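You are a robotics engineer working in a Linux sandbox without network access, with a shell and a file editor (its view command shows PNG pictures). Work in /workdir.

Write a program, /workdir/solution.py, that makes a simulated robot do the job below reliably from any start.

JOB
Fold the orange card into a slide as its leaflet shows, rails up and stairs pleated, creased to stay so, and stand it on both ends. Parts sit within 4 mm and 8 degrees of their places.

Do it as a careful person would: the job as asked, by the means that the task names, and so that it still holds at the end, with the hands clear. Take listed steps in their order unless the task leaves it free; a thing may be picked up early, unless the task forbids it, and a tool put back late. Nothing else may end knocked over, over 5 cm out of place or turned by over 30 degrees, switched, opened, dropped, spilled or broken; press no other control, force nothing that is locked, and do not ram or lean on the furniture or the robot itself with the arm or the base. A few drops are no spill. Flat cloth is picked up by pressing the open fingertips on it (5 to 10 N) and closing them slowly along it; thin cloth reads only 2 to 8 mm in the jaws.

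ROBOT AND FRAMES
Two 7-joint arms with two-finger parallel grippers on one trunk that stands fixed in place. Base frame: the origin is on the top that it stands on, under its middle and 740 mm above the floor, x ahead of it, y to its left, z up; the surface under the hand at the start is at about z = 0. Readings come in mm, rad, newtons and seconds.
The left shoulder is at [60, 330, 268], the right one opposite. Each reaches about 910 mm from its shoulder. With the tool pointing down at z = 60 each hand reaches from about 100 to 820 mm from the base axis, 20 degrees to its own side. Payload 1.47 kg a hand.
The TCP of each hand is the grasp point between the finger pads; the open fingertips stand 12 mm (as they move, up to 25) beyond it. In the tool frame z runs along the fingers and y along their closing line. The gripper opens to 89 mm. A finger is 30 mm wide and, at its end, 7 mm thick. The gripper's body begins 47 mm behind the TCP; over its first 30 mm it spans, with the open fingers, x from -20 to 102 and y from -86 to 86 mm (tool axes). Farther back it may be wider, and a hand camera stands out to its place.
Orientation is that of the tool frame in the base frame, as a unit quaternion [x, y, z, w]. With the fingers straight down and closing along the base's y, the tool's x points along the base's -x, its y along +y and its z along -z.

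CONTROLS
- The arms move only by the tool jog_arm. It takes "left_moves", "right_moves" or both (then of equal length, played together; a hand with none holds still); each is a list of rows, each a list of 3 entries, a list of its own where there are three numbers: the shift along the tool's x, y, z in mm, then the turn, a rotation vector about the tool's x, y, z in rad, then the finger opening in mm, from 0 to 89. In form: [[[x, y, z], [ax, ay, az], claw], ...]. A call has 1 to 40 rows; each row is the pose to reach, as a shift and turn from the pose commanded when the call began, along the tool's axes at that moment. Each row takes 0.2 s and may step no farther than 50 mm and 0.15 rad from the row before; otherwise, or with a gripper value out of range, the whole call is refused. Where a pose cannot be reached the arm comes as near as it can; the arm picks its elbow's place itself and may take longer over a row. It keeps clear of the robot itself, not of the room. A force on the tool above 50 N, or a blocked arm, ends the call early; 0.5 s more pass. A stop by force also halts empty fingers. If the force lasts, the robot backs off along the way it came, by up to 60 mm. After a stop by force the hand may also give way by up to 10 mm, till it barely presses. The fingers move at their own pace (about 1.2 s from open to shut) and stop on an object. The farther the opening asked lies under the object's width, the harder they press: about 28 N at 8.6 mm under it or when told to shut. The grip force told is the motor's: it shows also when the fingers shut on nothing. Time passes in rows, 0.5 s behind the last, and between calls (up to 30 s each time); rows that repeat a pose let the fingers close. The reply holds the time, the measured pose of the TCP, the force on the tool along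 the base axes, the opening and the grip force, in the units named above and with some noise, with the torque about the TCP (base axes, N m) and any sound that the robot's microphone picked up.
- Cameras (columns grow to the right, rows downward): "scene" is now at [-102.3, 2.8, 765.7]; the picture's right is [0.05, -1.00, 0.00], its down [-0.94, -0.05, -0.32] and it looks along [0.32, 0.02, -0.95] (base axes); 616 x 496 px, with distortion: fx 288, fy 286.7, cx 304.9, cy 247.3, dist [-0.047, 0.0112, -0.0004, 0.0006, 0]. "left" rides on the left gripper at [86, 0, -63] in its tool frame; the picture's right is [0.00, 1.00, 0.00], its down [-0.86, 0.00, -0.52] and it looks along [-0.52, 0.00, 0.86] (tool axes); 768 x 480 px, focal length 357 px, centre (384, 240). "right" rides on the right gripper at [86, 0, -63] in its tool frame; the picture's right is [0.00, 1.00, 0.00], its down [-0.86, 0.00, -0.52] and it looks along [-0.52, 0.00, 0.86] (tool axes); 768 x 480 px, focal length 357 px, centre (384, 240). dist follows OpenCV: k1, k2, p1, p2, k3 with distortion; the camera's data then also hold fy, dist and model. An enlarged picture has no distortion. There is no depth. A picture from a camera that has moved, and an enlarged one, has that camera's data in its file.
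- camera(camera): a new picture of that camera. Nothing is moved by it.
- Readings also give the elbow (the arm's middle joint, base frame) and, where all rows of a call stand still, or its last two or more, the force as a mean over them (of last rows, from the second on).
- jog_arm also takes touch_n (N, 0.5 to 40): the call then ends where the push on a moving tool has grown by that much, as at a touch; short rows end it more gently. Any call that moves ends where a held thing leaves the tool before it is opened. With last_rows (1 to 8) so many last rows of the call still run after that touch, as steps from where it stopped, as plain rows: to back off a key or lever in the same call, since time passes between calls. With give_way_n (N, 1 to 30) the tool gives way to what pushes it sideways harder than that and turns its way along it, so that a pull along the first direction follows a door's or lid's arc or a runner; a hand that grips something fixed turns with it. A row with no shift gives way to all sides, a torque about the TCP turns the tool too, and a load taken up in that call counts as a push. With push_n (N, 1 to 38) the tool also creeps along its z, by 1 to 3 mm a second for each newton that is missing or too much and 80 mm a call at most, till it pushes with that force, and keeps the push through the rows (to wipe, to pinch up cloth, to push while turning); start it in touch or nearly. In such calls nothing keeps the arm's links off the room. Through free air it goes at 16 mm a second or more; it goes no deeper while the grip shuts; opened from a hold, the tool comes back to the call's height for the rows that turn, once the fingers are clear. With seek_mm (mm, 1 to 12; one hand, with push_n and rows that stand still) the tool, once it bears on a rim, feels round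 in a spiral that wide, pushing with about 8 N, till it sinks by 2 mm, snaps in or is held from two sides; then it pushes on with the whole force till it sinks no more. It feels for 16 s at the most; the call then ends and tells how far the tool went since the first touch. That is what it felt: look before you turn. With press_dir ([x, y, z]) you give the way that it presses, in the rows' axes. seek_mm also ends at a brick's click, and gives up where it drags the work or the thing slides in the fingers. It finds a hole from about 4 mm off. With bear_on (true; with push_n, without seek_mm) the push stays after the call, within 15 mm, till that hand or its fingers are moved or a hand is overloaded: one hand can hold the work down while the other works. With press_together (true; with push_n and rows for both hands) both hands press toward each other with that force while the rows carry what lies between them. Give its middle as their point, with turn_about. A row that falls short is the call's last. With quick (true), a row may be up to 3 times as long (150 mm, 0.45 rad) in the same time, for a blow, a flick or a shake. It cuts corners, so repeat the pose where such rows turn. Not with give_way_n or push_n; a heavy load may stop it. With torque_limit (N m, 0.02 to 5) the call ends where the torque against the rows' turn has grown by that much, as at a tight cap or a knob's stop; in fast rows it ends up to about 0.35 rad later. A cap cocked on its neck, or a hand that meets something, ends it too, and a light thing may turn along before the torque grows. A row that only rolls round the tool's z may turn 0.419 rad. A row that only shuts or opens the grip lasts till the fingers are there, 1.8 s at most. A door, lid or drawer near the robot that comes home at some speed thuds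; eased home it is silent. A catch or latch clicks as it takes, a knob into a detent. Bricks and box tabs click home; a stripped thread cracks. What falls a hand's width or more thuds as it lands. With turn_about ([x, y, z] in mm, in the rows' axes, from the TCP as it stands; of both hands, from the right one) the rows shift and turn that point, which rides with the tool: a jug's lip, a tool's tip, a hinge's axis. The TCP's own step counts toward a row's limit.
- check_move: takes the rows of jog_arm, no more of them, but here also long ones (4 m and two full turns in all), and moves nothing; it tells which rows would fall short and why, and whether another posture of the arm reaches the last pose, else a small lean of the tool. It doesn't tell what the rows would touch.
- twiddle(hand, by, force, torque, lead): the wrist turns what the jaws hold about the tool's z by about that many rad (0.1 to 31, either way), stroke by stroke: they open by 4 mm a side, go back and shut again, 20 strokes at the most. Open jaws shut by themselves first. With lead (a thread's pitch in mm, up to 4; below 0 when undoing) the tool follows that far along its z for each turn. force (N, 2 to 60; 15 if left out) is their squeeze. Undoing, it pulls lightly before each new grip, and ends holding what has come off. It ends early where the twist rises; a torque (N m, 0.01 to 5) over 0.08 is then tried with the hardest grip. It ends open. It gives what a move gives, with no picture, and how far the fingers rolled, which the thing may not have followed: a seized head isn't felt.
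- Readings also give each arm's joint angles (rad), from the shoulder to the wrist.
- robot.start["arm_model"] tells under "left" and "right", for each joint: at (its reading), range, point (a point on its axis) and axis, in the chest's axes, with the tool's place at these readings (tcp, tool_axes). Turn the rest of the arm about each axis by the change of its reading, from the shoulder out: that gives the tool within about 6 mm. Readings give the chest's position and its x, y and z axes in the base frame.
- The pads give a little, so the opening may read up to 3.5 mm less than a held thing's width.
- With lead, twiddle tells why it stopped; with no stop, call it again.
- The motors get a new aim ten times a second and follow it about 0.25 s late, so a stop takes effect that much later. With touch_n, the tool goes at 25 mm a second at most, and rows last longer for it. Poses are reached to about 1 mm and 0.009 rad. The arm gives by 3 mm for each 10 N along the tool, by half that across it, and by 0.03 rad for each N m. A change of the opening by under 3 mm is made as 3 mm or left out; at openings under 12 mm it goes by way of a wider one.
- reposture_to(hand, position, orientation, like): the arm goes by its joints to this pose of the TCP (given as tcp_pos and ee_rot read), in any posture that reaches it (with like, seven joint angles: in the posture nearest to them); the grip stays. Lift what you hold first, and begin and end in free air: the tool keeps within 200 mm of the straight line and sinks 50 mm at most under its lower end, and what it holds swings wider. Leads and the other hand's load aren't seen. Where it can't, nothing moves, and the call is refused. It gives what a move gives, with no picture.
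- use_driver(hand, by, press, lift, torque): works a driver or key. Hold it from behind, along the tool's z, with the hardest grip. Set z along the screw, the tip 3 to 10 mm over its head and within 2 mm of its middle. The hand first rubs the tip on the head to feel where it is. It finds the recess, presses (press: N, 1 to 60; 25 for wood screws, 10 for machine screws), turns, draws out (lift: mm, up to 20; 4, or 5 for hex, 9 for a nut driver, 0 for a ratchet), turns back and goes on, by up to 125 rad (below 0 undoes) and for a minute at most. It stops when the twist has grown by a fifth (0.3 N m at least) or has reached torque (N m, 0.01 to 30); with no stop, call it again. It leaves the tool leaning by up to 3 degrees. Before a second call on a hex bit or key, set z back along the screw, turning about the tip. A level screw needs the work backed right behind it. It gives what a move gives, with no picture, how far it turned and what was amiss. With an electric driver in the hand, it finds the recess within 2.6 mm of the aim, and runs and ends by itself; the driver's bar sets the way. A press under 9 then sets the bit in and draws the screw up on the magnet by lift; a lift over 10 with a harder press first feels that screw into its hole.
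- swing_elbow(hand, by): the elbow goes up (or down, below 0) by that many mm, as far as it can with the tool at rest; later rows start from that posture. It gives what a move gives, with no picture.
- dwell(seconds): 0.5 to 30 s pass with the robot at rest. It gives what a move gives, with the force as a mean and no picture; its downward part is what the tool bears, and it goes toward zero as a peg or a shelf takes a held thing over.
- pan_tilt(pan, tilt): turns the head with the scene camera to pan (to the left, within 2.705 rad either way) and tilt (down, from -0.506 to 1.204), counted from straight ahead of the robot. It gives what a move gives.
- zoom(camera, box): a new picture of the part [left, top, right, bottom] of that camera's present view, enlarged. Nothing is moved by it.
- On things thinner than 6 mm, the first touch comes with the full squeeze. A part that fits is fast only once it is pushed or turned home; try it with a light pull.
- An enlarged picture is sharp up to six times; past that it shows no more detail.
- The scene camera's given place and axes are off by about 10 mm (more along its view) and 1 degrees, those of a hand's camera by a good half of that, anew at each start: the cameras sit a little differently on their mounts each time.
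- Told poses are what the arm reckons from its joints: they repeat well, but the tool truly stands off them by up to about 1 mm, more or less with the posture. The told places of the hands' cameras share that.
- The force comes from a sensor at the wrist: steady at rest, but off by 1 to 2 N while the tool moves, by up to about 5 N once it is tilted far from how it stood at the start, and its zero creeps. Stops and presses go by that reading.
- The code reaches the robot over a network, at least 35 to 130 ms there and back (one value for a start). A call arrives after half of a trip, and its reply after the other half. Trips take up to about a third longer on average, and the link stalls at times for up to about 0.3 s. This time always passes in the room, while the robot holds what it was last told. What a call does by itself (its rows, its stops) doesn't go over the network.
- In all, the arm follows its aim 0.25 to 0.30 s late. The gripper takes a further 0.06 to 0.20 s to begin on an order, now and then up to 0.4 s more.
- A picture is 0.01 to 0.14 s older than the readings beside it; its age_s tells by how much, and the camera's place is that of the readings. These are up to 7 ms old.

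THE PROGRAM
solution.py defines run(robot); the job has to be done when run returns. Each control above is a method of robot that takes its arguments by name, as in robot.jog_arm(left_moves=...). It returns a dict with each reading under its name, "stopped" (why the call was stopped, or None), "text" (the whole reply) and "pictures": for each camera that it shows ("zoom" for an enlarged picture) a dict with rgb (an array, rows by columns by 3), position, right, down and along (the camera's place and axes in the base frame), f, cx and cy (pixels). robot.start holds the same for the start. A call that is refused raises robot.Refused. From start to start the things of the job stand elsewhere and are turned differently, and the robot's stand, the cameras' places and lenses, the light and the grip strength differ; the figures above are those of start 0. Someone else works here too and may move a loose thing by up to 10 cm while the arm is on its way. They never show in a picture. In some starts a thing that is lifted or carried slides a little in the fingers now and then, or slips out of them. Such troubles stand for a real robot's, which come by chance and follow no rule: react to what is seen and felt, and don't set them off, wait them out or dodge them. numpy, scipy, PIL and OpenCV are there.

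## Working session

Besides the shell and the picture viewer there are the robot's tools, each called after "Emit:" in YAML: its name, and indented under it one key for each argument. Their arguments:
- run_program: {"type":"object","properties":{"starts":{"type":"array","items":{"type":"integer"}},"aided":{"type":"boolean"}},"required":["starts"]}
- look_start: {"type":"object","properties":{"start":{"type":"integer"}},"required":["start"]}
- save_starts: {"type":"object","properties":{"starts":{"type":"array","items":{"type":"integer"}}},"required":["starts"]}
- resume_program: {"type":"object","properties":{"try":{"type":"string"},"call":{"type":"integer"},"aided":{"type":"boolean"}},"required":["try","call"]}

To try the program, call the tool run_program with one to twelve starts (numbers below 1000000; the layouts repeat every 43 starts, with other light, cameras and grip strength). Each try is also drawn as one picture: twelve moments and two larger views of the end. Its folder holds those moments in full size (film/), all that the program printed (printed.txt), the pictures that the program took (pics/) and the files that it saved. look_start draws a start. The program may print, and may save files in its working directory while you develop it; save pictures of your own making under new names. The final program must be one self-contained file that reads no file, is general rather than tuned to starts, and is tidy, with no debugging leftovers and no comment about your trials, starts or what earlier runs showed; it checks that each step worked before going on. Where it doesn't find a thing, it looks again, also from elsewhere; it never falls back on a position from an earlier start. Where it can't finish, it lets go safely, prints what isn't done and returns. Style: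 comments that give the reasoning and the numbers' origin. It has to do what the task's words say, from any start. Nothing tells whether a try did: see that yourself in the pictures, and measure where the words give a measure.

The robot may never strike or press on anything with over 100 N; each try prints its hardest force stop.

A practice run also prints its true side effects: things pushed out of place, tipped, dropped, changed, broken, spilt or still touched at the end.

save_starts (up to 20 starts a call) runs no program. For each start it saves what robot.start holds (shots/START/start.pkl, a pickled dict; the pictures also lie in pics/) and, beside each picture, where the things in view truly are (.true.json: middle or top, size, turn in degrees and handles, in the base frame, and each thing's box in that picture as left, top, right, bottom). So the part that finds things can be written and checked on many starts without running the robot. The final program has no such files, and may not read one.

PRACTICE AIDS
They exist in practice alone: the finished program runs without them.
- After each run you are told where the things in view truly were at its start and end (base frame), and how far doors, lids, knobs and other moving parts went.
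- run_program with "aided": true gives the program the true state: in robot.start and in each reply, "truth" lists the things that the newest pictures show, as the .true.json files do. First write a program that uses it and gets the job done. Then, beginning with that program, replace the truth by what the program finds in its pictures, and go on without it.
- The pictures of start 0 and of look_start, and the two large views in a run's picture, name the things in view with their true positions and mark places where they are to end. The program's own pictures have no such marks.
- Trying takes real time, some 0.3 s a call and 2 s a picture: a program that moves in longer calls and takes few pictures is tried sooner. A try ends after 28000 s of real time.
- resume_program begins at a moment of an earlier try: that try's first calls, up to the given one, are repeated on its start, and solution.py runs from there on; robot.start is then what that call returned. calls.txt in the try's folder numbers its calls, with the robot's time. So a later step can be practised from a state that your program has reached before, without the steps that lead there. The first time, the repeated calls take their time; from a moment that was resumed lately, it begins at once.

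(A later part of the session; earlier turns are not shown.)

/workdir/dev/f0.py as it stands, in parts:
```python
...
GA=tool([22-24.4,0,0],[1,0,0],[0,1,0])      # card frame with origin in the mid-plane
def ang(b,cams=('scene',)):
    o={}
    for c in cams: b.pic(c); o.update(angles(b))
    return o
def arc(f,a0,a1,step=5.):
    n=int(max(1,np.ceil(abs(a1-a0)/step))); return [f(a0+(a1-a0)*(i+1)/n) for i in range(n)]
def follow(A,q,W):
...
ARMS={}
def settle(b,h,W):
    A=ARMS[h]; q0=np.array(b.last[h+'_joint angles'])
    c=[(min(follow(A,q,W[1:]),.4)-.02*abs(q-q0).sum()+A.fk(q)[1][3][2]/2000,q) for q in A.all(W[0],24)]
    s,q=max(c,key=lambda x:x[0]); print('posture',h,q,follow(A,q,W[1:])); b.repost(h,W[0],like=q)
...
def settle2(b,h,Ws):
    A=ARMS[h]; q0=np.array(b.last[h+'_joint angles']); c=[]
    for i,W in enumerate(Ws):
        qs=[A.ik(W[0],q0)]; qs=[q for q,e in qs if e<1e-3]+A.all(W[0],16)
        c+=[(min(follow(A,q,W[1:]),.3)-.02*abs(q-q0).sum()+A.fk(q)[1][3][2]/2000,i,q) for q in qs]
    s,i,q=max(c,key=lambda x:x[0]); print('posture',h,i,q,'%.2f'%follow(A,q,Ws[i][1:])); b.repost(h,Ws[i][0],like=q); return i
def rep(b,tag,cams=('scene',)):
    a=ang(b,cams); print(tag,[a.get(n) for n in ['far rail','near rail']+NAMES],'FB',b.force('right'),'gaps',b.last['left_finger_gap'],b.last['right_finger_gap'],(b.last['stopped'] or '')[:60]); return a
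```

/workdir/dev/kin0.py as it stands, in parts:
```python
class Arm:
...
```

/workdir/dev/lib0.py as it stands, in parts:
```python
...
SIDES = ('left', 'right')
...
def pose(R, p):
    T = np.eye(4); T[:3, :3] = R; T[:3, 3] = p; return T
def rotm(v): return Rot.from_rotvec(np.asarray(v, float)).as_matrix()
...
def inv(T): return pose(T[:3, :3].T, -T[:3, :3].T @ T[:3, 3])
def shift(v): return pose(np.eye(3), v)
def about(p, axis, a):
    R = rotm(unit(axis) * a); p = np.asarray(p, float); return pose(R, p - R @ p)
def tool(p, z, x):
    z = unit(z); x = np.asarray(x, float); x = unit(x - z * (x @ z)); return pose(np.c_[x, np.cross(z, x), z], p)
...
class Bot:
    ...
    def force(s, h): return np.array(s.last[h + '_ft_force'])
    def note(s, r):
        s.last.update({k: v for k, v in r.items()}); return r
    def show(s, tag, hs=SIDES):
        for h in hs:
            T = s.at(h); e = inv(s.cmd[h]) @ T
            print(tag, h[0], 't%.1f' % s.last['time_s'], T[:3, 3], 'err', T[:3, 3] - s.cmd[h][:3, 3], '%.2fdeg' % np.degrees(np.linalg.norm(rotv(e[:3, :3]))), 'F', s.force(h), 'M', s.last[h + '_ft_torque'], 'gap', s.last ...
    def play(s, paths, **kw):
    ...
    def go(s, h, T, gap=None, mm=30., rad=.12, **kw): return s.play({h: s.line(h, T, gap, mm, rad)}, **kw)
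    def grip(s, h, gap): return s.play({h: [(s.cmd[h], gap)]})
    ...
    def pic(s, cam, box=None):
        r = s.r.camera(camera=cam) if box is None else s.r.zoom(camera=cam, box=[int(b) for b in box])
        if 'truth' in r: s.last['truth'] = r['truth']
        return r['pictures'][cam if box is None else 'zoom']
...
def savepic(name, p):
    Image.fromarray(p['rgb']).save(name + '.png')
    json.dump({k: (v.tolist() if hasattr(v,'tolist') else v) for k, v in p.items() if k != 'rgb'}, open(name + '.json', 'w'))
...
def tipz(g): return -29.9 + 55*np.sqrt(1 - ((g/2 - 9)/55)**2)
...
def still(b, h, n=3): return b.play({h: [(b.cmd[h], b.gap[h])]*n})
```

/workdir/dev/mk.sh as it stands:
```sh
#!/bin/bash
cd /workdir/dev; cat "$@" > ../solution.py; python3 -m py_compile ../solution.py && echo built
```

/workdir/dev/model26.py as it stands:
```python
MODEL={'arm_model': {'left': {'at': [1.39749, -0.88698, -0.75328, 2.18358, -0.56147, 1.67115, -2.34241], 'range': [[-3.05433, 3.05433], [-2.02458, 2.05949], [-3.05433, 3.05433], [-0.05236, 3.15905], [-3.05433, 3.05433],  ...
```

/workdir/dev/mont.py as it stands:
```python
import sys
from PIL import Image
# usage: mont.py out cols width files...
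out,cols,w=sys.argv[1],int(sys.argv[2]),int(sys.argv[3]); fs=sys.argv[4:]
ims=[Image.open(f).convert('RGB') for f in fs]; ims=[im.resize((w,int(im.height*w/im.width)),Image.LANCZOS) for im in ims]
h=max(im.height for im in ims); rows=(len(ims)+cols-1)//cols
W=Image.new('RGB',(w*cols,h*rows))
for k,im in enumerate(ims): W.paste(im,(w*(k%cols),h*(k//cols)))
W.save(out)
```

View /tmp/m.png

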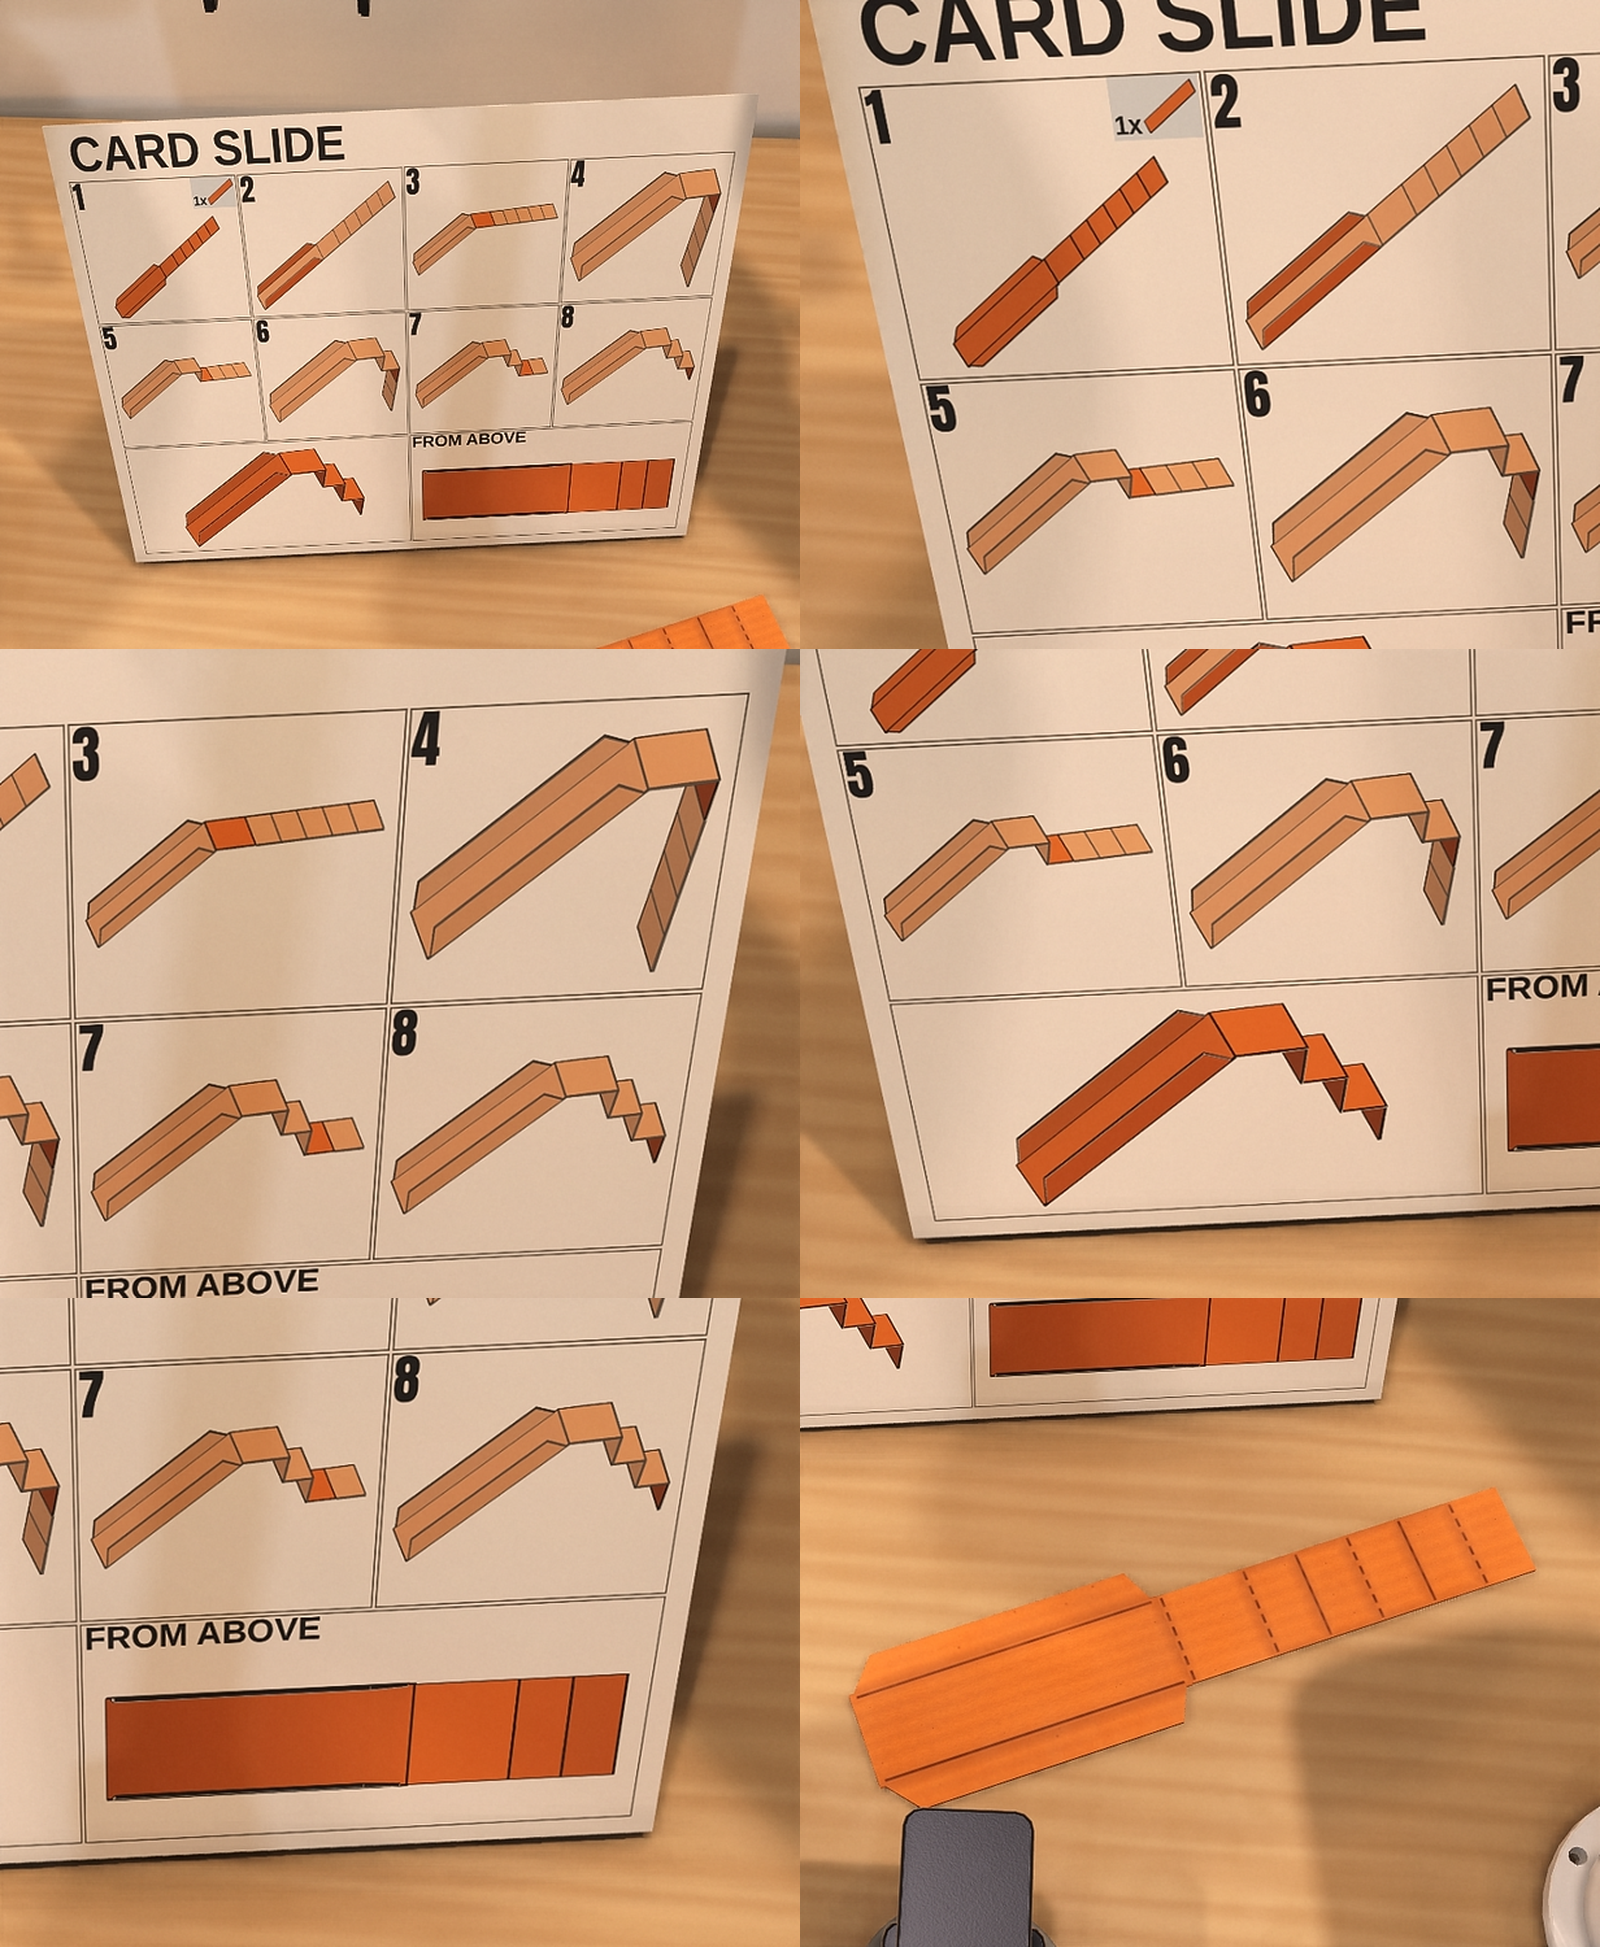

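```bash
cd /workdir && cat runs/020_start26/printed.txt | cut -c1-230 | head -60; echo ------; cat runs/021_start26/printed.txt | cut -c1-230 | head -90; cat dev/e9.py
```

```text
posture right [-0.68  0.42  1.88  1.41 -0.41  1.84 -0.16] 0.4378521531424484
pre l t49.8 [430.  170.3 340.1] err [ 0.3 -0.2  0.1] 0.23deg F [0.1 1.9 0.2] M [0.04, 0.0, 0.08] gap 2.1 24.6 
pre r t49.8 [369.2 -22.4 366.2] err [-0.87  0.52 -0.32] 0.16deg F [-0.4 -0.2  0. ] M [0.03, -0.06, 0.0] gap 29.7 0.0 
to -20 top -19.8 hold 0 M -0.02 -0.02 rest -3.9 -0.0 
to -40 top -39.9 hold 0 M -0.04 -0.04 rest -12.5 0.0 
to -60 top -60.1 hold 0 M -0.03 -0.03 rest -21.7 0.1 
to -60 top -59.9 hold 10 M -0.02 -0.01 rest -26.5 0.0 
to -80 top -80.1 hold 0 M -0.03 -0.03 rest -30.4 0.1 
to -100 top -99.6 hold 0 M -0.07 -0.07 rest -45.2 -0.0 
to -100 top -99.7 hold 0 M -0.05 -0.05 rest -45.2 -0.0 
to -100 top -99.9 hold 20 M -0.07 -0.08 rest -46.8 -0.0 
to -120 top -119.8 hold 0 M -0.06 -0.06 rest -60.2 -0.1 
to -140 top -140.0 hold 0 M -0.08 -0.08 rest -70.2 -0.1 
to -155 top -140.0 hold 0 M -0.58 -0.58 rest -77.7 -1.3 
to -155 top -140.0 hold 20 M -0.58 -0.52 rest -77.6 -4.4 
------
posture right [ 1.95 -0.57 -0.79  1.62 -0.42  1.91 -0.18] 0.4168089077739596
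pre l t49.7 [429.6 170.3 340. ] err [-0.1 -0.2  0. ] 0.10deg F [-0.1  2.2  0.4] M [0.07, -0.01, 0.12] gap 2.1 24.4 
pre r t49.7 [ 341.9 -114.2  379.2] err [ 0.12  0.45 -0.32] 0.20deg F [-0.5 -0.2  0. ] M [0.03, -0.08, 0.0] gap 29.7 0.0 
to -100 top [-0.9, -91.7, -0.0, -7.4, -3.4, 0.0, 0.2, 3.2] hold 0 M -0.01 -0.01 rest -46.2 [-0.2, -1.2, -1.4, -46.2, -0.3, -0.0] 
to -100 top [-0.7, -92.7, -0.0, -6.4, -2.5, 0.0, 0.2, 2.1] hold 0 M -0.04 -0.04 rest -49.4 [0.1, -1.3, -1.4, -49.4, -0.3, -0.0] 
to -100 top [-0.9, -93.5, -0.0, -5.2, -2.2, 0.0, 0.2, 1.6] hold 25 M -0.04 -0.03 rest -54.6 [0.3, -0.8, -1.4, -54.6, -0.3, -0.0] 
to -130 top [-0.6, -123.5, -5.9, -0.0, -2.6, 2.5, 0.0, 0.2] hold 0 M -0.02 -0.02 rest -64.6 [-0.2, -1.4, -1.3, -64.6, -0.2, -0.0] 
to -130 top [-0.1, -123.2, -6.1, -0.0, -2.8, 2.0, 0.0, 0.2] hold 25 M 0.02 0.01 rest -73.0 [0.2, -1.4, -1.4, -73.0, 0.0, -0.0] 
to -145 top [-0.0, -137.9, -6.7, -3.1, -0.0, 2.5, 0.0, 0.2] hold 0 M 0.02 0.02 rest -77.2 [-0.1, -1.3, -1.4, -77.2, -0.0, -0.0] 
to -156 top [-0.7, -140.0, -6.5, -15.2, -0.0, 6.0, 0.0, 0.2] hold 0 M -0.04 -0.04 rest -80.6 [0.3, -1.3, -2.4, -80.6, -0.3, -0.0] 
to -156 top [-0.3, -140.0, -6.2, -15.9, -0.0, 5.9, 0.0, 0.2] hold 25 M -0.03 -0.02 rest -83.6 [0.4, -1.4, -5.1, -83.6, 0.0, -0.0] 
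def run(robot):
    b = Bot(robot); A,B='left','right'; b.gap[A]=0
    for h in SIDES: ARMS[h]=Arm(MODEL,h)
    K=b.cmd[A]@inv(GA)
    d=21; uk=260; name='middle riser'
    G=lambda a,dd=0,g=2: K@about([uk,0,0],[0,1,0],np.radians(-a))@tool([uk+d+15,24-9+dd+tipz(2),0],[0,-1,0],[-1,0,0])
    b.grip(B,30); settle(b,B,[G(0,90),G(0)]+arc(G,0,-160,20))
    b.go(B,G(0)); b.show('pre'); now=0
    def cycle(now,to,hold=0):
        b.grip(B,0); still(b,B,2)
        b.play({B:[(T,0) for T in arc(G,now,to,4)]+[(G(to),0)]*2}); M=b.last['right_ft_torque'][2]; st=(b.last['stopped'] or '')[:50]
        top=ang(b,[B])
        if hold: b.note(robot.dwell(seconds=hold))
        M2=b.last['right_ft_torque'][2]
        back=to+35
        b.play({B:[(T,0) for T in arc(G,to,back,4)]}); b.grip(B,30); b.go(B,G(back,40),mm=8); still(b,B,3)
        a=ang(b,[B]); now=a[name]; print('to',to,'top',list(top.values()),'hold',hold,'M',M,M2,'rest',now,[a.get(n) for n in NAMES],st)
        b.play({B:[(G(x,40),30) for x in np.linspace(back,now,14)]}); b.go(B,G(now))
        return now
    for to,hold in ((-100,0),(-100,0),(-100,25),(-130,0),(-130,25),(-145,0),(-156,0),(-156,25)):
        now=cycle(now,to,hold)
```

```bash
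cd /workdir
cat > dev/e15.py <<'E'
def run(robot):
    b = Bot(robot); A,B='left','right'; b.gap[A]=0
    for h in SIDES: ARMS[h]=Arm(MODEL,h)
    ga=shift([0,3.5,0])@GA; K=b.cmd[A]@inv(ga); s=-1
    gp=lambda x,dd=0: tool([176.5,s*(24-14+dd+tipz(2)),0],[0,-s,0],[x,0,0])
    GG=lambda x: (lambda t,dd=0: K@about([160,0,0],[0,1,0],np.radians(-t))@gp(x,dd))
    b.grip(B,26)
    i=settle2(b,B,[[G(0,70),G(0)]+arc(G,0,-80,20) for G in (GG(1),GG(-1))]); x=(1,-1)[i]; G=GG(x)
    b.go(B,G(0),mm=15); b.grip(B,0); still(b,B,2)
    b.play({B:[(T,0) for T in arc(G,0,-77,5)]+[(G(-77),0)]*2}); rep(b,'H1',(B,'scene')); b.note(robot.dwell(seconds=12))
    b.play({B:[(T,0) for T in arc(G,-77,-47,5)]}); b.grip(A,10); b.go(A,K@shift([-70,0,0])@ga,mm=10); rep(b,'handed',(B,'scene'))
    b.go(A,shift([0,200,100])@b.cmd[A])
    gp=gp(x); print('x',x)
    P=tool([300,0,420],[-1,0,0],[0,0,1])@shift([-204,0,0]) # u up, printed side toward the robot
    print(P)
    settle2(b,B,[[P@gp]]); b.show('st'); rep(b,'st',(B,'scene'))
    savepic('st',b.pic('scene'))
E
dev/mk.sh lib0.py kin0.py model26.py f0.py e15.py
```

```text
built
```

Emit:
resume_program:
  try: "026_start26"
  call: 103
  aided: true

```text
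start 26: the program crashed; ended at 185 s after 16 calls; force stops 0; side effects: card slide platform is still touched; picture: runs/028_start26/film.png
truly, at the start (base frame, mm): orange card slide middle [141.0, 19.0, 1.0], turned -116.0 degrees; orange card slide far rail middle [170.0, 4.0, 1.0], turned to 0.0 degrees (shut 92.0, open 0.0); orange card slide platform middle [97.0, -73.0, 1.0], turned to -0.0 degrees (shut -42.0, open 0.0); orange card slide near rail middle [111.0, 32.0, 1.0], turned to 0.0 degrees (shut 92.0, open 0.0); orange card slide top riser middle [81.0, -106.0, 1.0], turned to -0.0 degrees (shut -94.0, open 0.0); orange card slide upper tread middle [69.0, -131.0, 1.0], turned to -0.0 degrees (shut 94.0, open 0.0)
truly, at the end (base frame, mm): orange card slide middle [304.0, 41.0, 289.0], turned -110.0 degrees; orange card slide platform middle [257.0, -44.0, 288.0], turned to -44.2 degrees (shut -42.0, open 0.0); orange card slide top riser middle [225.0, -60.0, 288.0], turned to 0.6 degrees (shut -94.0, open 0.0); orange card slide upper tread middle [200.0, -73.0, 288.0], turned to 0.9 degrees (shut 94.0, open 0.0); orange card slide near rail middle [312.0, 37.0, 313.0], turned to 88.5 degrees (shut 92.0, open 0.0); orange card slide middle riser middle [175.0, -86.0, 288.0], turned to 0.7 degrees (shut -94.0, open 0.0); orange card slide far rail middle [310.0, 38.0, 260.0], turned to 59.5 degrees (shut 92.0, open 0.0); orange card slide lower tread middle [150.0, -99.0, 288.0], turned to 0.0 degrees (shut 94.0, open 0.0); orange card slide bottom riser middle [125.0, -112.0, 288.0], turned to -0.0 degrees (shut -94.0, open 0.0)
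truly, parts that move: orange card slide far rail turns from 92 (shut) to 0 (open) degrees: 0 at the start, 0 to 59.5 on the way, 59.5 at the end; orange card slide platform turns from -42 (shut) to 0 (open) degrees: -0 at the start, -77.4 to 0.2 on the way, -44.2 at the end; orange card slide near rail turns from 92 (shut) to 0 (open) degrees: 0 at the start, 0 to 88.5 on the way, 88.5 at the end; orange card slide top riser turns from -94 (shut) to 0 (open) degrees: -0 at the start, -0 to 0.7 on the way, 0.6 at the end; orange card slide upper tread turns from 94 (shut) to 0 (open) degrees: -0 at the start, -0 to 1 on the way, 0.9 at the end; orange card slide middle riser turns from -94 (shut) to 0 (open) degrees: 0.7 at the start, 0.7 to 0.7 on the way, 0.7 at the end; orange card slide lower tread turns from 94 (shut) to 0 (open) degrees: 0 at the start, 0 to 0 on the way, 0 at the end; orange card slide bottom riser turns from -94 (shut) to 0 (open) degrees: -0 at the start, -0 to -0 on the way, -0 at the end
posture right 0 [-0.05  1.45  2.56  1.83 -1.04  2.44 -2.32] 0.41
H1 [59.5, 88.5, -77.3, 0.6, 0.9, 0.7, 0.0, -0.0] FB [-0.1  1.1  0.3] gaps 2.1 2.1 
handed [59.5, 88.5, -44.2, 0.6, 0.9, 0.7, 0.0, -0.0] FB [-0.2 -0.5  0.3] gaps 10.1 2.1 
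x 1
[[  0.   0.  -1. 300.]
 [  0.   1.   0.   0.]
 [  1.   0.   0. 216.]
 [  0.   0.   0.   1.]]
posture right 0 [ 0.3  -0.74 -0.02  2.8   1.7   1.31 -2.07] 9.00
Traceback (most recent call last):
  File "solution.py", line 177, in run
    settle2(b,B,[[P@gp]]); b.show('st'); rep(b,'st',(B,'scene'))
    ~~~~~~~^^^^^^^^^^^^^^
  File "solution.py", line 159, in settle2
    s,i,q=max(c,key=lambda x:x[0]); print('posture',h,i,q,'%.2f'%follow(A,q,Ws[i][1:])); b.repost(h,Ws[i][0],like=q); return i
                                                                                         ~~~~~~~~^^^^^^^^^^^^^^^^^^^
  File "solution.py", line 59, in repost
    r = s.note(s.r.reposture_to(hand=h, position=T[:3, 3].tolist(), orientation=Rot.from_matrix(T[:3, :3]).as_quat().tolist(), **kw))
               ~~~~~~~~~~~~~~~~^^^^^^^^^^^^^^^^^^^^^^^^^^^^^^^^^^^^^^^^^^^^^^^^^^^^^^^^^^^^^^^^^^^^^^^^^^^^^^^^^^^^^^^^^^^^^^^^^^^^^
Refused: it found no way there; nothing moved
```

```bash
cd /workdir && cat dev/mk.sh; cat runs/028_start26/calls.txt | tail -8 | cut -c1-200; cat > /tmp/t.py <<'E'
exec(open('dev/lib0.py').read()); exec(open('dev/kin0.py').read()); exec(open('dev/model26.py').read())
for h in SIDES:
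    A=Arm(MODEL,h); print(h); print(np.c_[A.p,A.a,A.lo,A.hi]); print(A.T0)
E
python3 /tmp/t.py
```

```text
#!/bin/bash
cd /workdir/dev; cat "$@" > ../solution.py; python3 -m py_compile ../solution.py && echo built
111 165.2 s camera
112 177.8 s dwell
113 179.6 s jog_arm
114 180.9 s jog_arm
115 182.9 s jog_arm
116 182.9 s camera
117 183.0 s camera
118 185.2 s jog_arm
left
[[  60.    330.    268.1     0.      0.     -1.     -3.05    3.05]
 [  60.    330.    268.1     0.      1.      0.     -2.02    2.06]
 [  60.01  329.95  561.09    0.      0.     -1.     -3.05    3.05]
 [ 112.54  330.    561.12   -0.      1.      0.     -0.05    3.16]
 [  35.06  329.99  903.62    0.      0.     -1.     -3.05    3.05]
 [  35.06  329.99  903.62   -0.      1.      0.     -1.66    3.11]
 [ -40.92  329.95 1000.54   -0.      0.     -1.     -3.05    3.05]]
[[  -1.      0.      0.    -40.95]
 [  -0.     -1.     -0.    329.99]
 [   0.     -0.      1.   1150.34]
 [   0.      0.      0.      1.  ]]
right
[[  60.   -330.    268.1     0.      0.      1.     -3.05    3.05]
 [  60.   -330.    268.1    -0.      1.      0.     -2.02    2.06]
 [  60.   -330.02  561.09   -0.      0.      1.     -3.05    3.05]
 [ 112.47 -330.03  561.11   -0.      1.     -0.     -0.05    3.16]
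 [  34.94 -329.99  903.65    0.      0.      1.     -3.05    3.05]
 [  34.94 -329.99  903.65    0.      1.     -0.     -1.66    3.11]
 [ -41.02 -329.94 1000.58   -0.      0.      1.     -3.05    3.05]]
[[  -1.      0.     -0.    -40.97]
 [  -0.     -1.      0.   -329.97]
 [  -0.      0.      1.   1150.38]
 [   0.      0.      0.      1.  ]]
```

View /workdir/runs/028_start26/film.png

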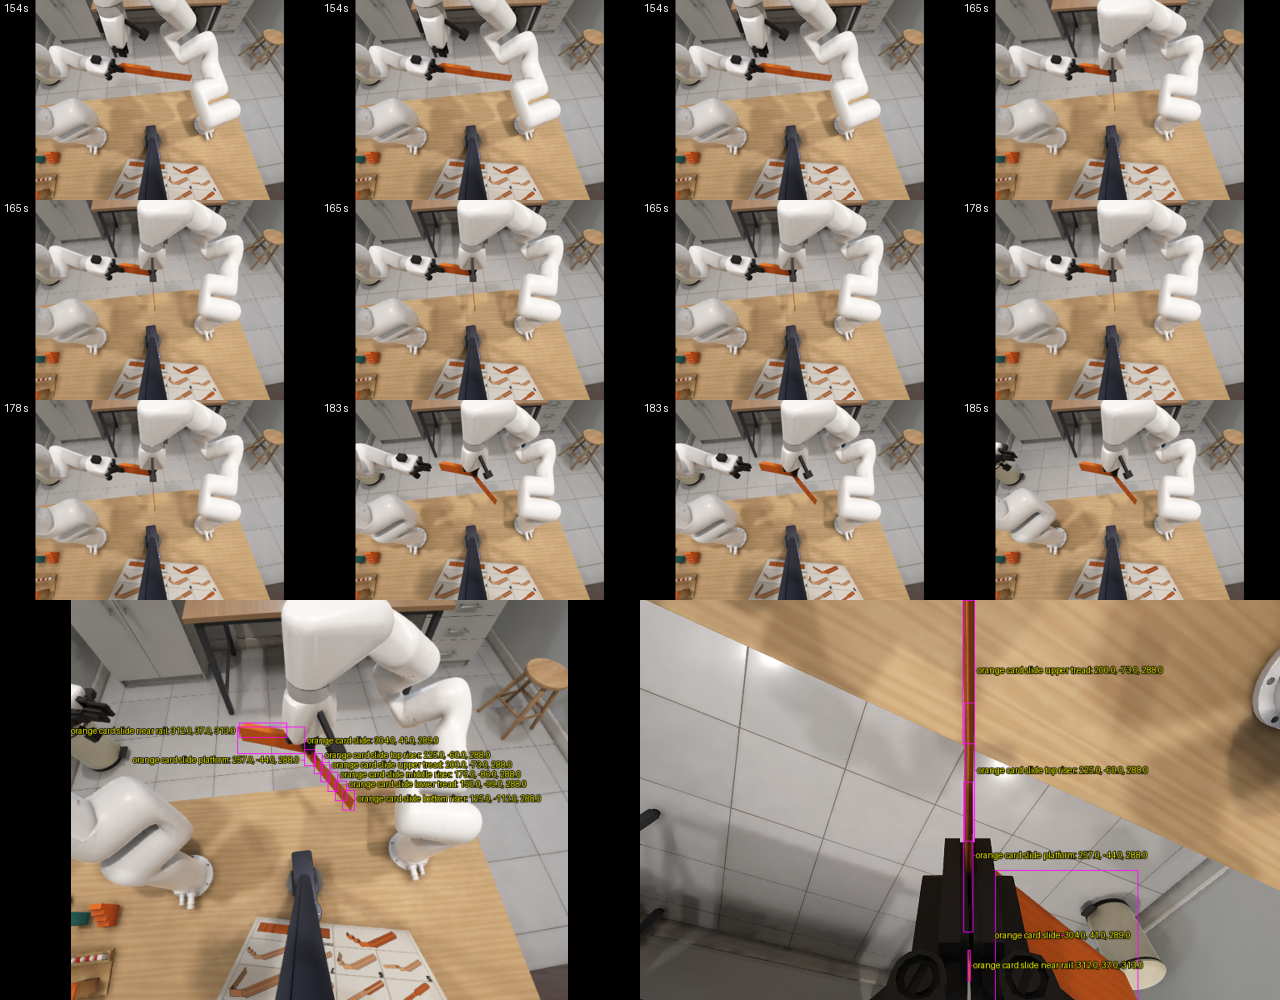

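```bash
cd /workdir && cat > dev/e16.py <<'E'
def run(robot):
    b = Bot(robot); A,B='left','right'; b.gap[B]=0
    for h in SIDES: ARMS[h]=Arm(MODEL,h)
    gp=tool([176.5-204,-(24-14+tipz(2)),0],[0,1,0],[1,0,0])
    q=np.array(b.last[B+'_joint angles']); print(q)
    c=[]
    for r in range(0,360,30):
        P=shift([300,0,420])@pose(rotm([0,np.radians(r),0]),[0,0,0])
        c.append((follow(ARMS[B],q,[P@gp]),r,P)); print(c[-1][:2])
    m,r,P=max(c,key=lambda x:min(x[0],.3)-abs(x[1]-240)/1000); b.go(B,P@gp); b.show('st'); print(r,b.last[B+'_joint angles'])
    P2=shift([300,0,420])@pose(rotm([0,np.radians(240),0]),[0,0,0]); b.go(B,P2@gp); b.show('st'); print(b.last[B+'_joint angles'])
    G=lambda t,dd,x:P2@about([0,0,0],[0,1,0],np.radians(-t))@tool([33,24-16+dd+tipz(2),0],[0,-1,0],[x,0,0])
    b.grip(A,20)
    settle2(b,A,[[G(0,80,x)]+arc(lambda t:G(t,0,x),0,90,20)+arc(lambda t:G(t,0,x),90,-160,20) for x in (1,-1)]); b.show('A'); print(b.last[A+'_joint angles'], b.cmd[A])
    rep(b,'st',(A,B,'scene'))
E
dev/mk.sh lib0.py kin0.py model26.py f0.py e16.py
```

```text
built
```

Emit:
resume_program:
  try: "028_start26"
  call: 118
  aided: true

```text
start 26: the program ran to its end; ended at 197 s after 7 calls; force stops 0; side effects: card slide platform is still touched; picture: runs/029_start26/film.png
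truly, at the start (base frame, mm): orange card slide middle [141.0, 19.0, 1.0], turned -116.0 degrees; orange card slide far rail middle [170.0, 4.0, 1.0], turned to 0.0 degrees (shut 92.0, open 0.0); orange card slide platform middle [97.0, -73.0, 1.0], turned to -0.0 degrees (shut -42.0, open 0.0); orange card slide near rail middle [111.0, 32.0, 1.0], turned to 0.0 degrees (shut 92.0, open 0.0); orange card slide top riser middle [81.0, -106.0, 1.0], turned to -0.0 degrees (shut -94.0, open 0.0); orange card slide upper tread middle [69.0, -131.0, 1.0], turned to -0.0 degrees (shut 94.0, open 0.0)
truly, at the end (base frame, mm): orange card slide middle [397.0, -1.0, 351.0], turned -179.0 degrees; orange card slide platform middle [312.0, -2.0, 400.0], turned to -37.7 degrees (shut -42.0, open 0.0); orange card slide top riser middle [294.0, -2.0, 432.0], turned to 0.6 degrees (shut -94.0, open 0.0); orange card slide upper tread middle [279.0, -2.0, 456.0], turned to 0.9 degrees (shut 94.0, open 0.0); orange card slide near rail middle [393.0, -25.0, 343.0], turned to 88.4 degrees (shut 92.0, open 0.0); orange card slide middle riser middle [264.0, -3.0, 479.0], turned to 0.7 degrees (shut -94.0, open 0.0); orange card slide far rail middle [393.0, 27.0, 345.0], turned to 59.5 degrees (shut 92.0, open 0.0); orange card slide lower tread middle [250.0, -3.0, 503.0], turned to 0.0 degrees (shut 94.0, open 0.0); orange card slide bottom riser middle [235.0, -3.0, 527.0], turned to -0.0 degrees (shut -94.0, open 0.0)
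truly, parts that move: orange card slide far rail turns from 92 (shut) to 0 (open) degrees: 0 at the start, 0 to 59.5 on the way, 59.5 at the end; orange card slide platform turns from -42 (shut) to 0 (open) degrees: -0 at the start, -77.4 to 0.2 on the way, -37.7 at the end; orange card slide near rail turns from 92 (shut) to 0 (open) degrees: 0 at the start, 0 to 88.5 on the way, 88.4 at the end; orange card slide top riser turns from -94 (shut) to 0 (open) degrees: -0 at the start, -0 to 0.7 on the way, 0.6 at the end; orange card slide upper tread turns from 94 (shut) to 0 (open) degrees: -0 at the start, -0 to 1 on the way, 0.9 at the end; orange card slide middle riser turns from -94 (shut) to 0 (open) degrees: 0.7 at the start, 0.7 to 0.7 on the way, 0.7 at the end; orange card slide lower tread turns from 94 (shut) to 0 (open) degrees: 0 at the start, 0 to 0 on the way, 0 at the end; orange card slide bottom riser turns from -94 (shut) to 0 (open) degrees: -0 at the start, -0 to -0 on the way, -0 at the end
[-0.26  1.49  2.38  2.08 -1.03  2.19 -1.57]
(np.float64(-0.0526138893906552), 0)
(np.float64(-0.02031499309414758), 30)
(np.float64(-0.03616905560262748), 60)
(np.float64(-0.006757248025201543), 90)
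(np.float64(-0.022926880040758692), 120)
(np.float64(-0.024834627718441814), 150)
(np.float64(-0.022569353689829992), 180)
(np.float64(-0.008433459034362762), 210)
(np.float64(-0.004641319641388857), 240)
(np.float64(-0.006400608222915263), 270)
(np.float64(-0.0027070928630111265), 300)
(np.float64(0.0), 330)
st l t189.5 [342.3 387.8 386. ] err [ 0.  -0.9 -0.2] 0.16deg F [0.4 1.9 0.7] M [0.08, -0.01, 0.04] gap 10.1 0.0 
st r t189.5 [312.9 -34.2 396.3] err [-0.85  0.32  0.12] 0.23deg F [-2.7  2.6 -0.2] M [0.01, 0.02, -0.42] gap 2.1 24.3 
240 [-1.34, 1.735, 1.819, 2.812, -0.988, 0.255, -0.909]
st l t190.3 [342.2 387.9 386. ] err [-0.1 -0.8 -0.2] 0.16deg F [0.3 1.8 0.5] M [0.06, -0.01, 0.04] gap 10.1 0.1 
st r t190.3 [313.7 -34.2 396.5] err [-0.05  0.32  0.32] 0.19deg F [-2.7  2.6  0.1] M [-0.02, 0.03, -0.43] gap 2.1 23.9 
[-1.339, 1.738, 1.82, 2.808, -0.986, 0.262, -0.913]
posture left 0 [ 1.14 -0.62 -1.05  2.52 -1.91 -1.13  0.46] 0.15
A l t197.2 [283.1 112.8 448.2] err [-0.4   0.28 -0.38] 0.19deg F [-0.1  1.9  0.9] M [0.11, 0.01, 0.03] gap 19.9 0.1 
A r t197.2 [313.7 -34.2 396.4] err [-0.05  0.32  0.22] 0.19deg F [-2.4  2.7 -0.1] M [-0.01, 0.03, -0.37] gap 2.1 24.6 
[1.101, -0.592, -1.026, 2.529, -1.89, -1.152, 0.452] [[ -0.5   -0.87   0.   283.5 ]
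 [  0.     0.    -1.   112.52]
 [  0.87  -0.5    0.   448.58]
 [  0.     0.     0.     1.  ]]
st [59.5, 88.4, -37.7, 0.6, 0.9, 0.7, 0.0, -0.0] FB [-2.4  2.7 -0.1] gaps 19.9 2.1
```

```bash
cd /workdir && tail -3 runs/029_start26/calls.txt; cat > dev/e17.py <<'E'
def pts(q):
    th=np.radians(np.cumsum(q)); return np.vstack([[0,0],np.cumsum(np.c_[np.cos(th),np.sin(th)]*28,0)])
def run(robot):
    b = Bot(robot); A,B='left','right'; b.gap[B]=0
    gp=tool([176.5-204,-(24-14+tipz(2)),0],[0,1,0],[1,0,0]); P=b.cmd[B]@inv(gp)
    def G(p,t,d,dd=0,dep=14): return P@shift([p[0],0,p[1]])@about([0,0,0],[0,1,0],np.radians(-t))@tool([d+15,24-dep+dd+tipz(2),0],[0,-1,0],[1,0,0])
    def st(tag):
        a=ang(b,(A,'scene')); q=[a.get(n) for n in NAMES]; print(tag,q,'F',b.force(A),b.last['left_finger_gap'],b.last['right_finger_gap'],(b.last['stopped'] or '')[:60]); return q[1:]
    q=st('start')
    for k,(d,tos,back) in enumerate([(16,(-130,-141),-88),(19,(30,60,100,130,150,158),94),(16,(-15,-30,-60,-100,-130,-143),-88),(19,(15,30,45,60,80,100,120,140,160,175),96),(16,(-15,-30,-45,-60,-80,-100,-120,-140,-160),-90)]):
        p=pts(q)[k]; t0=sum(q[:k]); now=q[k]
        b.go(A,G(p,t0+now,d,40),14); b.go(A,G(p,t0+now,d),mm=15); b.grip(A,0); still(b,A,2); st('k%d grip'%k)
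        for to in tos:
            b.play({A:[(T,0) for T in arc(lambda t:G(p,t0+t,d),now,to,5)]+[(G(p,t0+to,d),0)]*2}); now=to; st('k%d %d'%(k,to))
        b.note(robot.dwell(seconds=12)); savepic('top%d'%k,b.pic(A)); savepic('topB%d'%k,b.pic(B)); st('held')
        b.play({A:[(T,0) for T in arc(lambda t:G(p,t0+t,d),now,back,4)]}); st('back'); b.grip(A,14); b.go(A,G(p,t0+back,d,40),mm=10); q=st('free'); savepic('free%d'%k,b.pic(A))
E
dev/mk.sh lib0.py kin0.py model26.py f0.py e17.py
```

```text
123 197.3 s camera
124 197.4 s camera
125 197.4 s camera
built
```

Emit:
resume_program:
  try: "029_start26"
  call: 125
  aided: true

```text
start 26: the program ran to its end; ended at 390 s after 196 calls; force stops 0; side effects: card slide platform is still touched; picture: runs/030_start26/film.png
truly, at the start (base frame, mm): orange card slide middle [141.0, 19.0, 1.0], turned -116.0 degrees; orange card slide far rail middle [170.0, 4.0, 1.0], turned to 0.0 degrees (shut 92.0, open 0.0); orange card slide platform middle [97.0, -73.0, 1.0], turned to -0.0 degrees (shut -42.0, open 0.0); orange card slide near rail middle [111.0, 32.0, 1.0], turned to 0.0 degrees (shut 92.0, open 0.0); orange card slide top riser middle [81.0, -106.0, 1.0], turned to -0.0 degrees (shut -94.0, open 0.0); orange card slide upper tread middle [69.0, -131.0, 1.0], turned to -0.0 degrees (shut 94.0, open 0.0)
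truly, at the end (base frame, mm): orange card slide middle [397.0, -1.0, 351.0], turned -180.0 degrees; orange card slide platform middle [312.0, -2.0, 401.0], turned to -37.7 degrees (shut -42.0, open 0.0); orange card slide top riser middle [306.0, -2.0, 432.0], turned to -53.3 degrees (shut -94.0, open 0.0); orange card slide upper tread middle [299.0, -2.0, 451.0], turned to 88.1 degrees (shut 94.0, open 0.0); orange card slide bottom riser middle [256.0, -2.0, 513.0], turned to -17.5 degrees (shut -94.0, open 0.0); orange card slide middle riser middle [274.0, -2.0, 465.0], turned to -6.9 degrees (shut -94.0, open 0.0); orange card slide lower tread middle [259.0, -2.0, 486.0], turned to -43.1 degrees (shut 94.0, open 0.0); orange card slide near rail middle [393.0, -25.0, 344.0], turned to 88.4 degrees (shut 92.0, open 0.0); orange card slide far rail middle [393.0, 27.0, 345.0], turned to 59.4 degrees (shut 92.0, open 0.0)
truly, parts that move: orange card slide far rail turns from 92 (shut) to 0 (open) degrees: 0 at the start, 0 to 59.5 on the way, 59.4 at the end; orange card slide platform turns from -42 (shut) to 0 (open) degrees: -0 at the start, -44.2 to -0 on the way, -37.7 at the end; orange card slide near rail turns from 92 (shut) to 0 (open) degrees: 0 at the start, 0 to 88.5 on the way, 88.4 at the end; orange card slide top riser turns from -94 (shut) to 0 (open) degrees: -0 at the start, -139.8 to 0.8 on the way, -53.3 at the end; orange card slide upper tread turns from 94 (shut) to 0 (open) degrees: -0 at the start, -2.8 to 153.2 on the way, 88.1 at the end; orange card slide middle riser turns from -94 (shut) to 0 (open) degrees: 0.7 at the start, -140 to 48 on the way, -6.9 at the end; orange card slide lower tread turns from 94 (shut) to 0 (open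) degrees: 0 at the start, -86.1 to 103.9 on the way, -43.1 at the end; orange card slide bottom riser turns from -94 (shut) to 0 (open) degrees: -0 at the start, -39.2 to 0.9 on the way, -17.5 at the end
2.1 
k2 -60 [-37.7, -82.2, 92.1, -60.2, -0.6, -0.0] F [0.9 1.3 1.4] 2.1 2.1 
k2 -100 [-37.7, -81.4, 92.6, -101.8, -0.3, -0.0] F [0.6 1.8 1.2] 2.1 2.1 
k2 -130 [-37.7, -80.2, 91.3, -131.7, -0.2, -0.0] F [0.7 1.8 1.6] 2.1 2.1 
k2 -143 [-37.7, -80.0, 86.2, -140.0, -0.3, -0.0] F [2.6 2.8 2.9] 2.1 2.1 
held [-37.7, -80.0, 86.2, -140.0, -0.4, -0.0] F [2.6 2.9 3.1] 2.1 2.1 
back [-37.7, -81.3, 92.3, -90.0, -0.1, -0.0] F [0.1 2.  1.1] 2.1 2.1 
free [-37.7, -81.4, 91.2, -85.0, -0.1, -0.0] F [-0.1  1.8  0.8] 14.0 2.1 
k3 grip [-37.7, -80.9, 90.8, -84.7, -0.7, -0.1] F [0.4 2.1 0.7] 2.1 2.1 
k3 15 [-37.7, -89.4, 97.0, -72.2, 3.9, 0.1] F [-0.1  2.3  1.4] 2.1 2.1 
k3 30 [-37.7, -99.9, 101.1, -54.6, 7.7, 0.3] F [-0.2  2.4  0.9] 2.1 2.1 
k3 45 [-37.7, -107.6, 100.8, -35.8, 11.5, 0.5] F [0.1 2.8 1.7] 2.1 2.1 
k3 60 [-37.7, -112.7, 90.6, -5.7, 12.0, 0.6] F [-0.2  2.1  1.2] 2.1 2.1 
k3 80 [-37.7, -110.4, 70.0, 31.6, 12.7, 0.7] F [-0.5  1.9  0.6] 2.1 2.1 
k3 100 [-37.7, -105.2, 57.1, 46.1, 25.6, 0.9] F [-0.5  1.9  1. ] 2.1 2.1 
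k3 120 [-37.7, -104.7, 55.3, 48.0, 45.1, 0.9] F [-0.8  1.8  0.7] 2.1 2.1 
k3 140 [-37.7, -104.9, 57.1, 44.9, 66.8, 0.8] F [-0.5  2.6  0.8] 2.1 2.1 
k3 160 [-37.7, -106.8, 60.0, 43.1, 87.6, 0.6] F [-0.6  2.6  0.4] 2.1 2.1 
k3 175 [-37.7, -107.0, 60.6, 41.7, 103.8, 0.5] F [-0.4  2.6  0.8] 2.1 2.1 
held [-37.7, -107.0, 60.7, 41.6, 103.9, 0.3] F [-0.4  2.5  0.9] 2.1 2.1 
back [-37.7, -114.4, 87.1, 3.5, 44.4, -0.2] F [0.  2.8 1.1] 2.1 2.1 
free [-37.7, -83.0, 77.1, -2.1, 49.4, -0.2] F [-0.1  1.5  0.6] 14.0 2.1 
k4 grip [-37.7, -83.1, 77.3, -2.1, 49.5, -0.7] F [0.1 2.  0.9] 2.1 2.1 
k4 -15 [-37.7, -88.7, 87.4, -4.2, 38.7, -6.7] F [0.1 1.5 0.9] 2.1 2.1 
k4 -30 [-37.7, -94.1, 100.5, -9.6, 24.6, -9.8] F [0.1 2.1 1. ] 2.1 2.1 
k4 -45 [-37.7, -96.2, 111.0, -11.5, 3.7, -10.6] F [-0.1  1.4  1.3] 2.1 2.1 
k4 -60 [-37.7, -91.7, 115.4, -11.5, -21.4, -9.3] F [-0.1  1.6  1.4] 2.1 2.1 
k4 -80 [-37.7, -78.5, 114.2, -17.5, -46.4, -10.3] F [0.2 2.2 1.2] 2.1 2.1 
k4 -100 [-37.7, -58.7, 106.2, -30.1, -63.2, -12.7] F [0.6 1.4 1.5] 2.1 2.1 
k4 -120 [-37.7, -37.7, 85.7, -34.0, -78.2, -14.3] F [0.3 1.8 1. ] 2.1 2.1 
k4 -140 [-37.7, -20.4, 62.9, -36.2, -85.4, -19.3] F [0.8 1.3 0.8] 2.1 2.1 
k4 -160 [-37.7, -18.0, 59.0, -34.5, -86.1, -39.1] F [0.7 1.8 0.8] 2.1 2.1 
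held [-37.7, -18.0, 59.0, -34.5, -86.1, -39.2] F [0.5 1.8 0.9] 2.1 2.1 
back [-37.7, -73.8, 108.4, -10.5, -57.3, -15.8] F [-0.4  1.9  1.3] 2.1 2.1 
free [-37.7, -53.3, 88.1, -6.9, -43.1, -17.5] F [0.  1.9 0.6] 14.0 2.1
```

```bash
cd /workdir && head -24 runs/030_start26/printed.txt; grep -n dwell runs/030_start26/calls.txt; cd runs/030_start26; python3 ../../dev/mont.py /tmp/m.png 3 600 top0.png top1.png top2.png topB0.png topB1.png topB2.png free0.png free1.png free2.png
```

```text
start [-37.7, 0.6, 0.9, 0.7, 0.0, -0.0] F [-0.2  1.9  0.9] 19.9 2.1 
k0 grip [-37.7, 0.7, -0.3, 0.7, 0.0, -0.0] F [0.3 1.8 0.8] 2.1 2.1 
k0 -130 [-37.7, -130.2, -0.3, 0.7, 0.0, -0.0] F [3.2 1.3 0.2] 2.1 2.1 
k0 -141 [-37.7, -139.7, -1.4, 0.7, 0.0, -0.0] F [2.8 1.5 0.2] 2.1 2.1 
held [-37.7, -139.8, -1.4, 0.7, 0.0, -0.0] F [2.9 1.5 0.2] 2.1 2.1 
back [-37.7, -88.3, -0.3, 0.7, 0.0, -0.0] F [3.3 2.9 1.4] 2.1 2.1 
free [-37.7, -87.8, -0.3, 0.6, 0.0, -0.0] F [0.3 2.1 0.9] 14.0 2.1 
k1 grip [-37.7, -85.2, -2.8, -0.2, 0.0, -0.0] F [0.2 2.  0.6] 2.1 2.1 
k1 30 [-37.7, -83.5, 24.5, 1.1, 0.0, -0.0] F [-0.6  1.3  1.7] 2.1 2.1 
k1 60 [-37.7, -83.9, 55.3, 0.8, 0.0, -0.0] F [0.4 1.9 1.9] 2.1 2.1 
k1 100 [-37.7, -84.4, 96.2, 0.3, 0.0, -0.0] F [0.1 1.4 1.7] 2.1 2.1 
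k1 130 [-37.7, -86.3, 127.9, 0.1, 0.0, -0.0] F [0.5 1.4 1.5] 2.1 2.1 
k1 150 [-37.7, -86.2, 148.1, 0.0, 0.0, -0.0] F [0.4 1.5 1.6] 2.1 2.1 
k1 158 [-37.7, -82.9, 153.0, -0.2, 0.0, -0.0] F [-0.8  2.   3.4] 2.1 2.1 
held [-37.7, -82.9, 153.2, -0.4, 0.0, -0.0] F [-0.7  2.   3.3] 2.1 2.1 
back [-37.7, -85.1, 91.5, -0.3, 0.0, -0.0] F [0.3 1.8 1. ] 2.1 2.1 
free [-37.7, -82.6, 92.0, -0.3, 0.0, -0.0] F [-0.2  1.9  0.9] 14.0 2.1 
k2 grip [-37.7, -82.5, 92.0, -0.4, -0.1, -0.0] F [0.2 1.7 0.6] 2.1 2.1 
k2 -15 [-37.7, -82.7, 90.6, -13.1, -0.6, -0.0] F [1.1 2.3 1.6] 2.1 2.1 
k2 -30 [-37.7, -82.7, 91.8, -29.4, -0.8, -0.0] F [0.8 2.2 1.1] 2.1 2.1 
k2 -60 [-37.7, -82.2, 92.1, -60.2, -0.6, -0.0] F [0.9 1.3 1.4] 2.1 2.1 
k2 -100 [-37.7, -81.4, 92.6, -101.8, -0.3, -0.0] F [0.6 1.8 1.2] 2.1 2.1 
k2 -130 [-37.7, -80.2, 91.3, -131.7, -0.2, -0.0] F [0.7 1.8 1.6] 2.1 2.1 
k2 -143 [-37.7, -80.0, 86.2, -140.0, -0.3, -0.0] F [2.6 2.8 2.9] 2.1 2.1 
67:67 94.6 s dwell
99:99 149.5 s dwell
112:112 177.8 s dwell
140:140 223.1 s dwell
177:177 260.4 s dwell
214:214 297.2 s dwell
263:263 340.2 s dwell
309:309 382.2 s dwell
```

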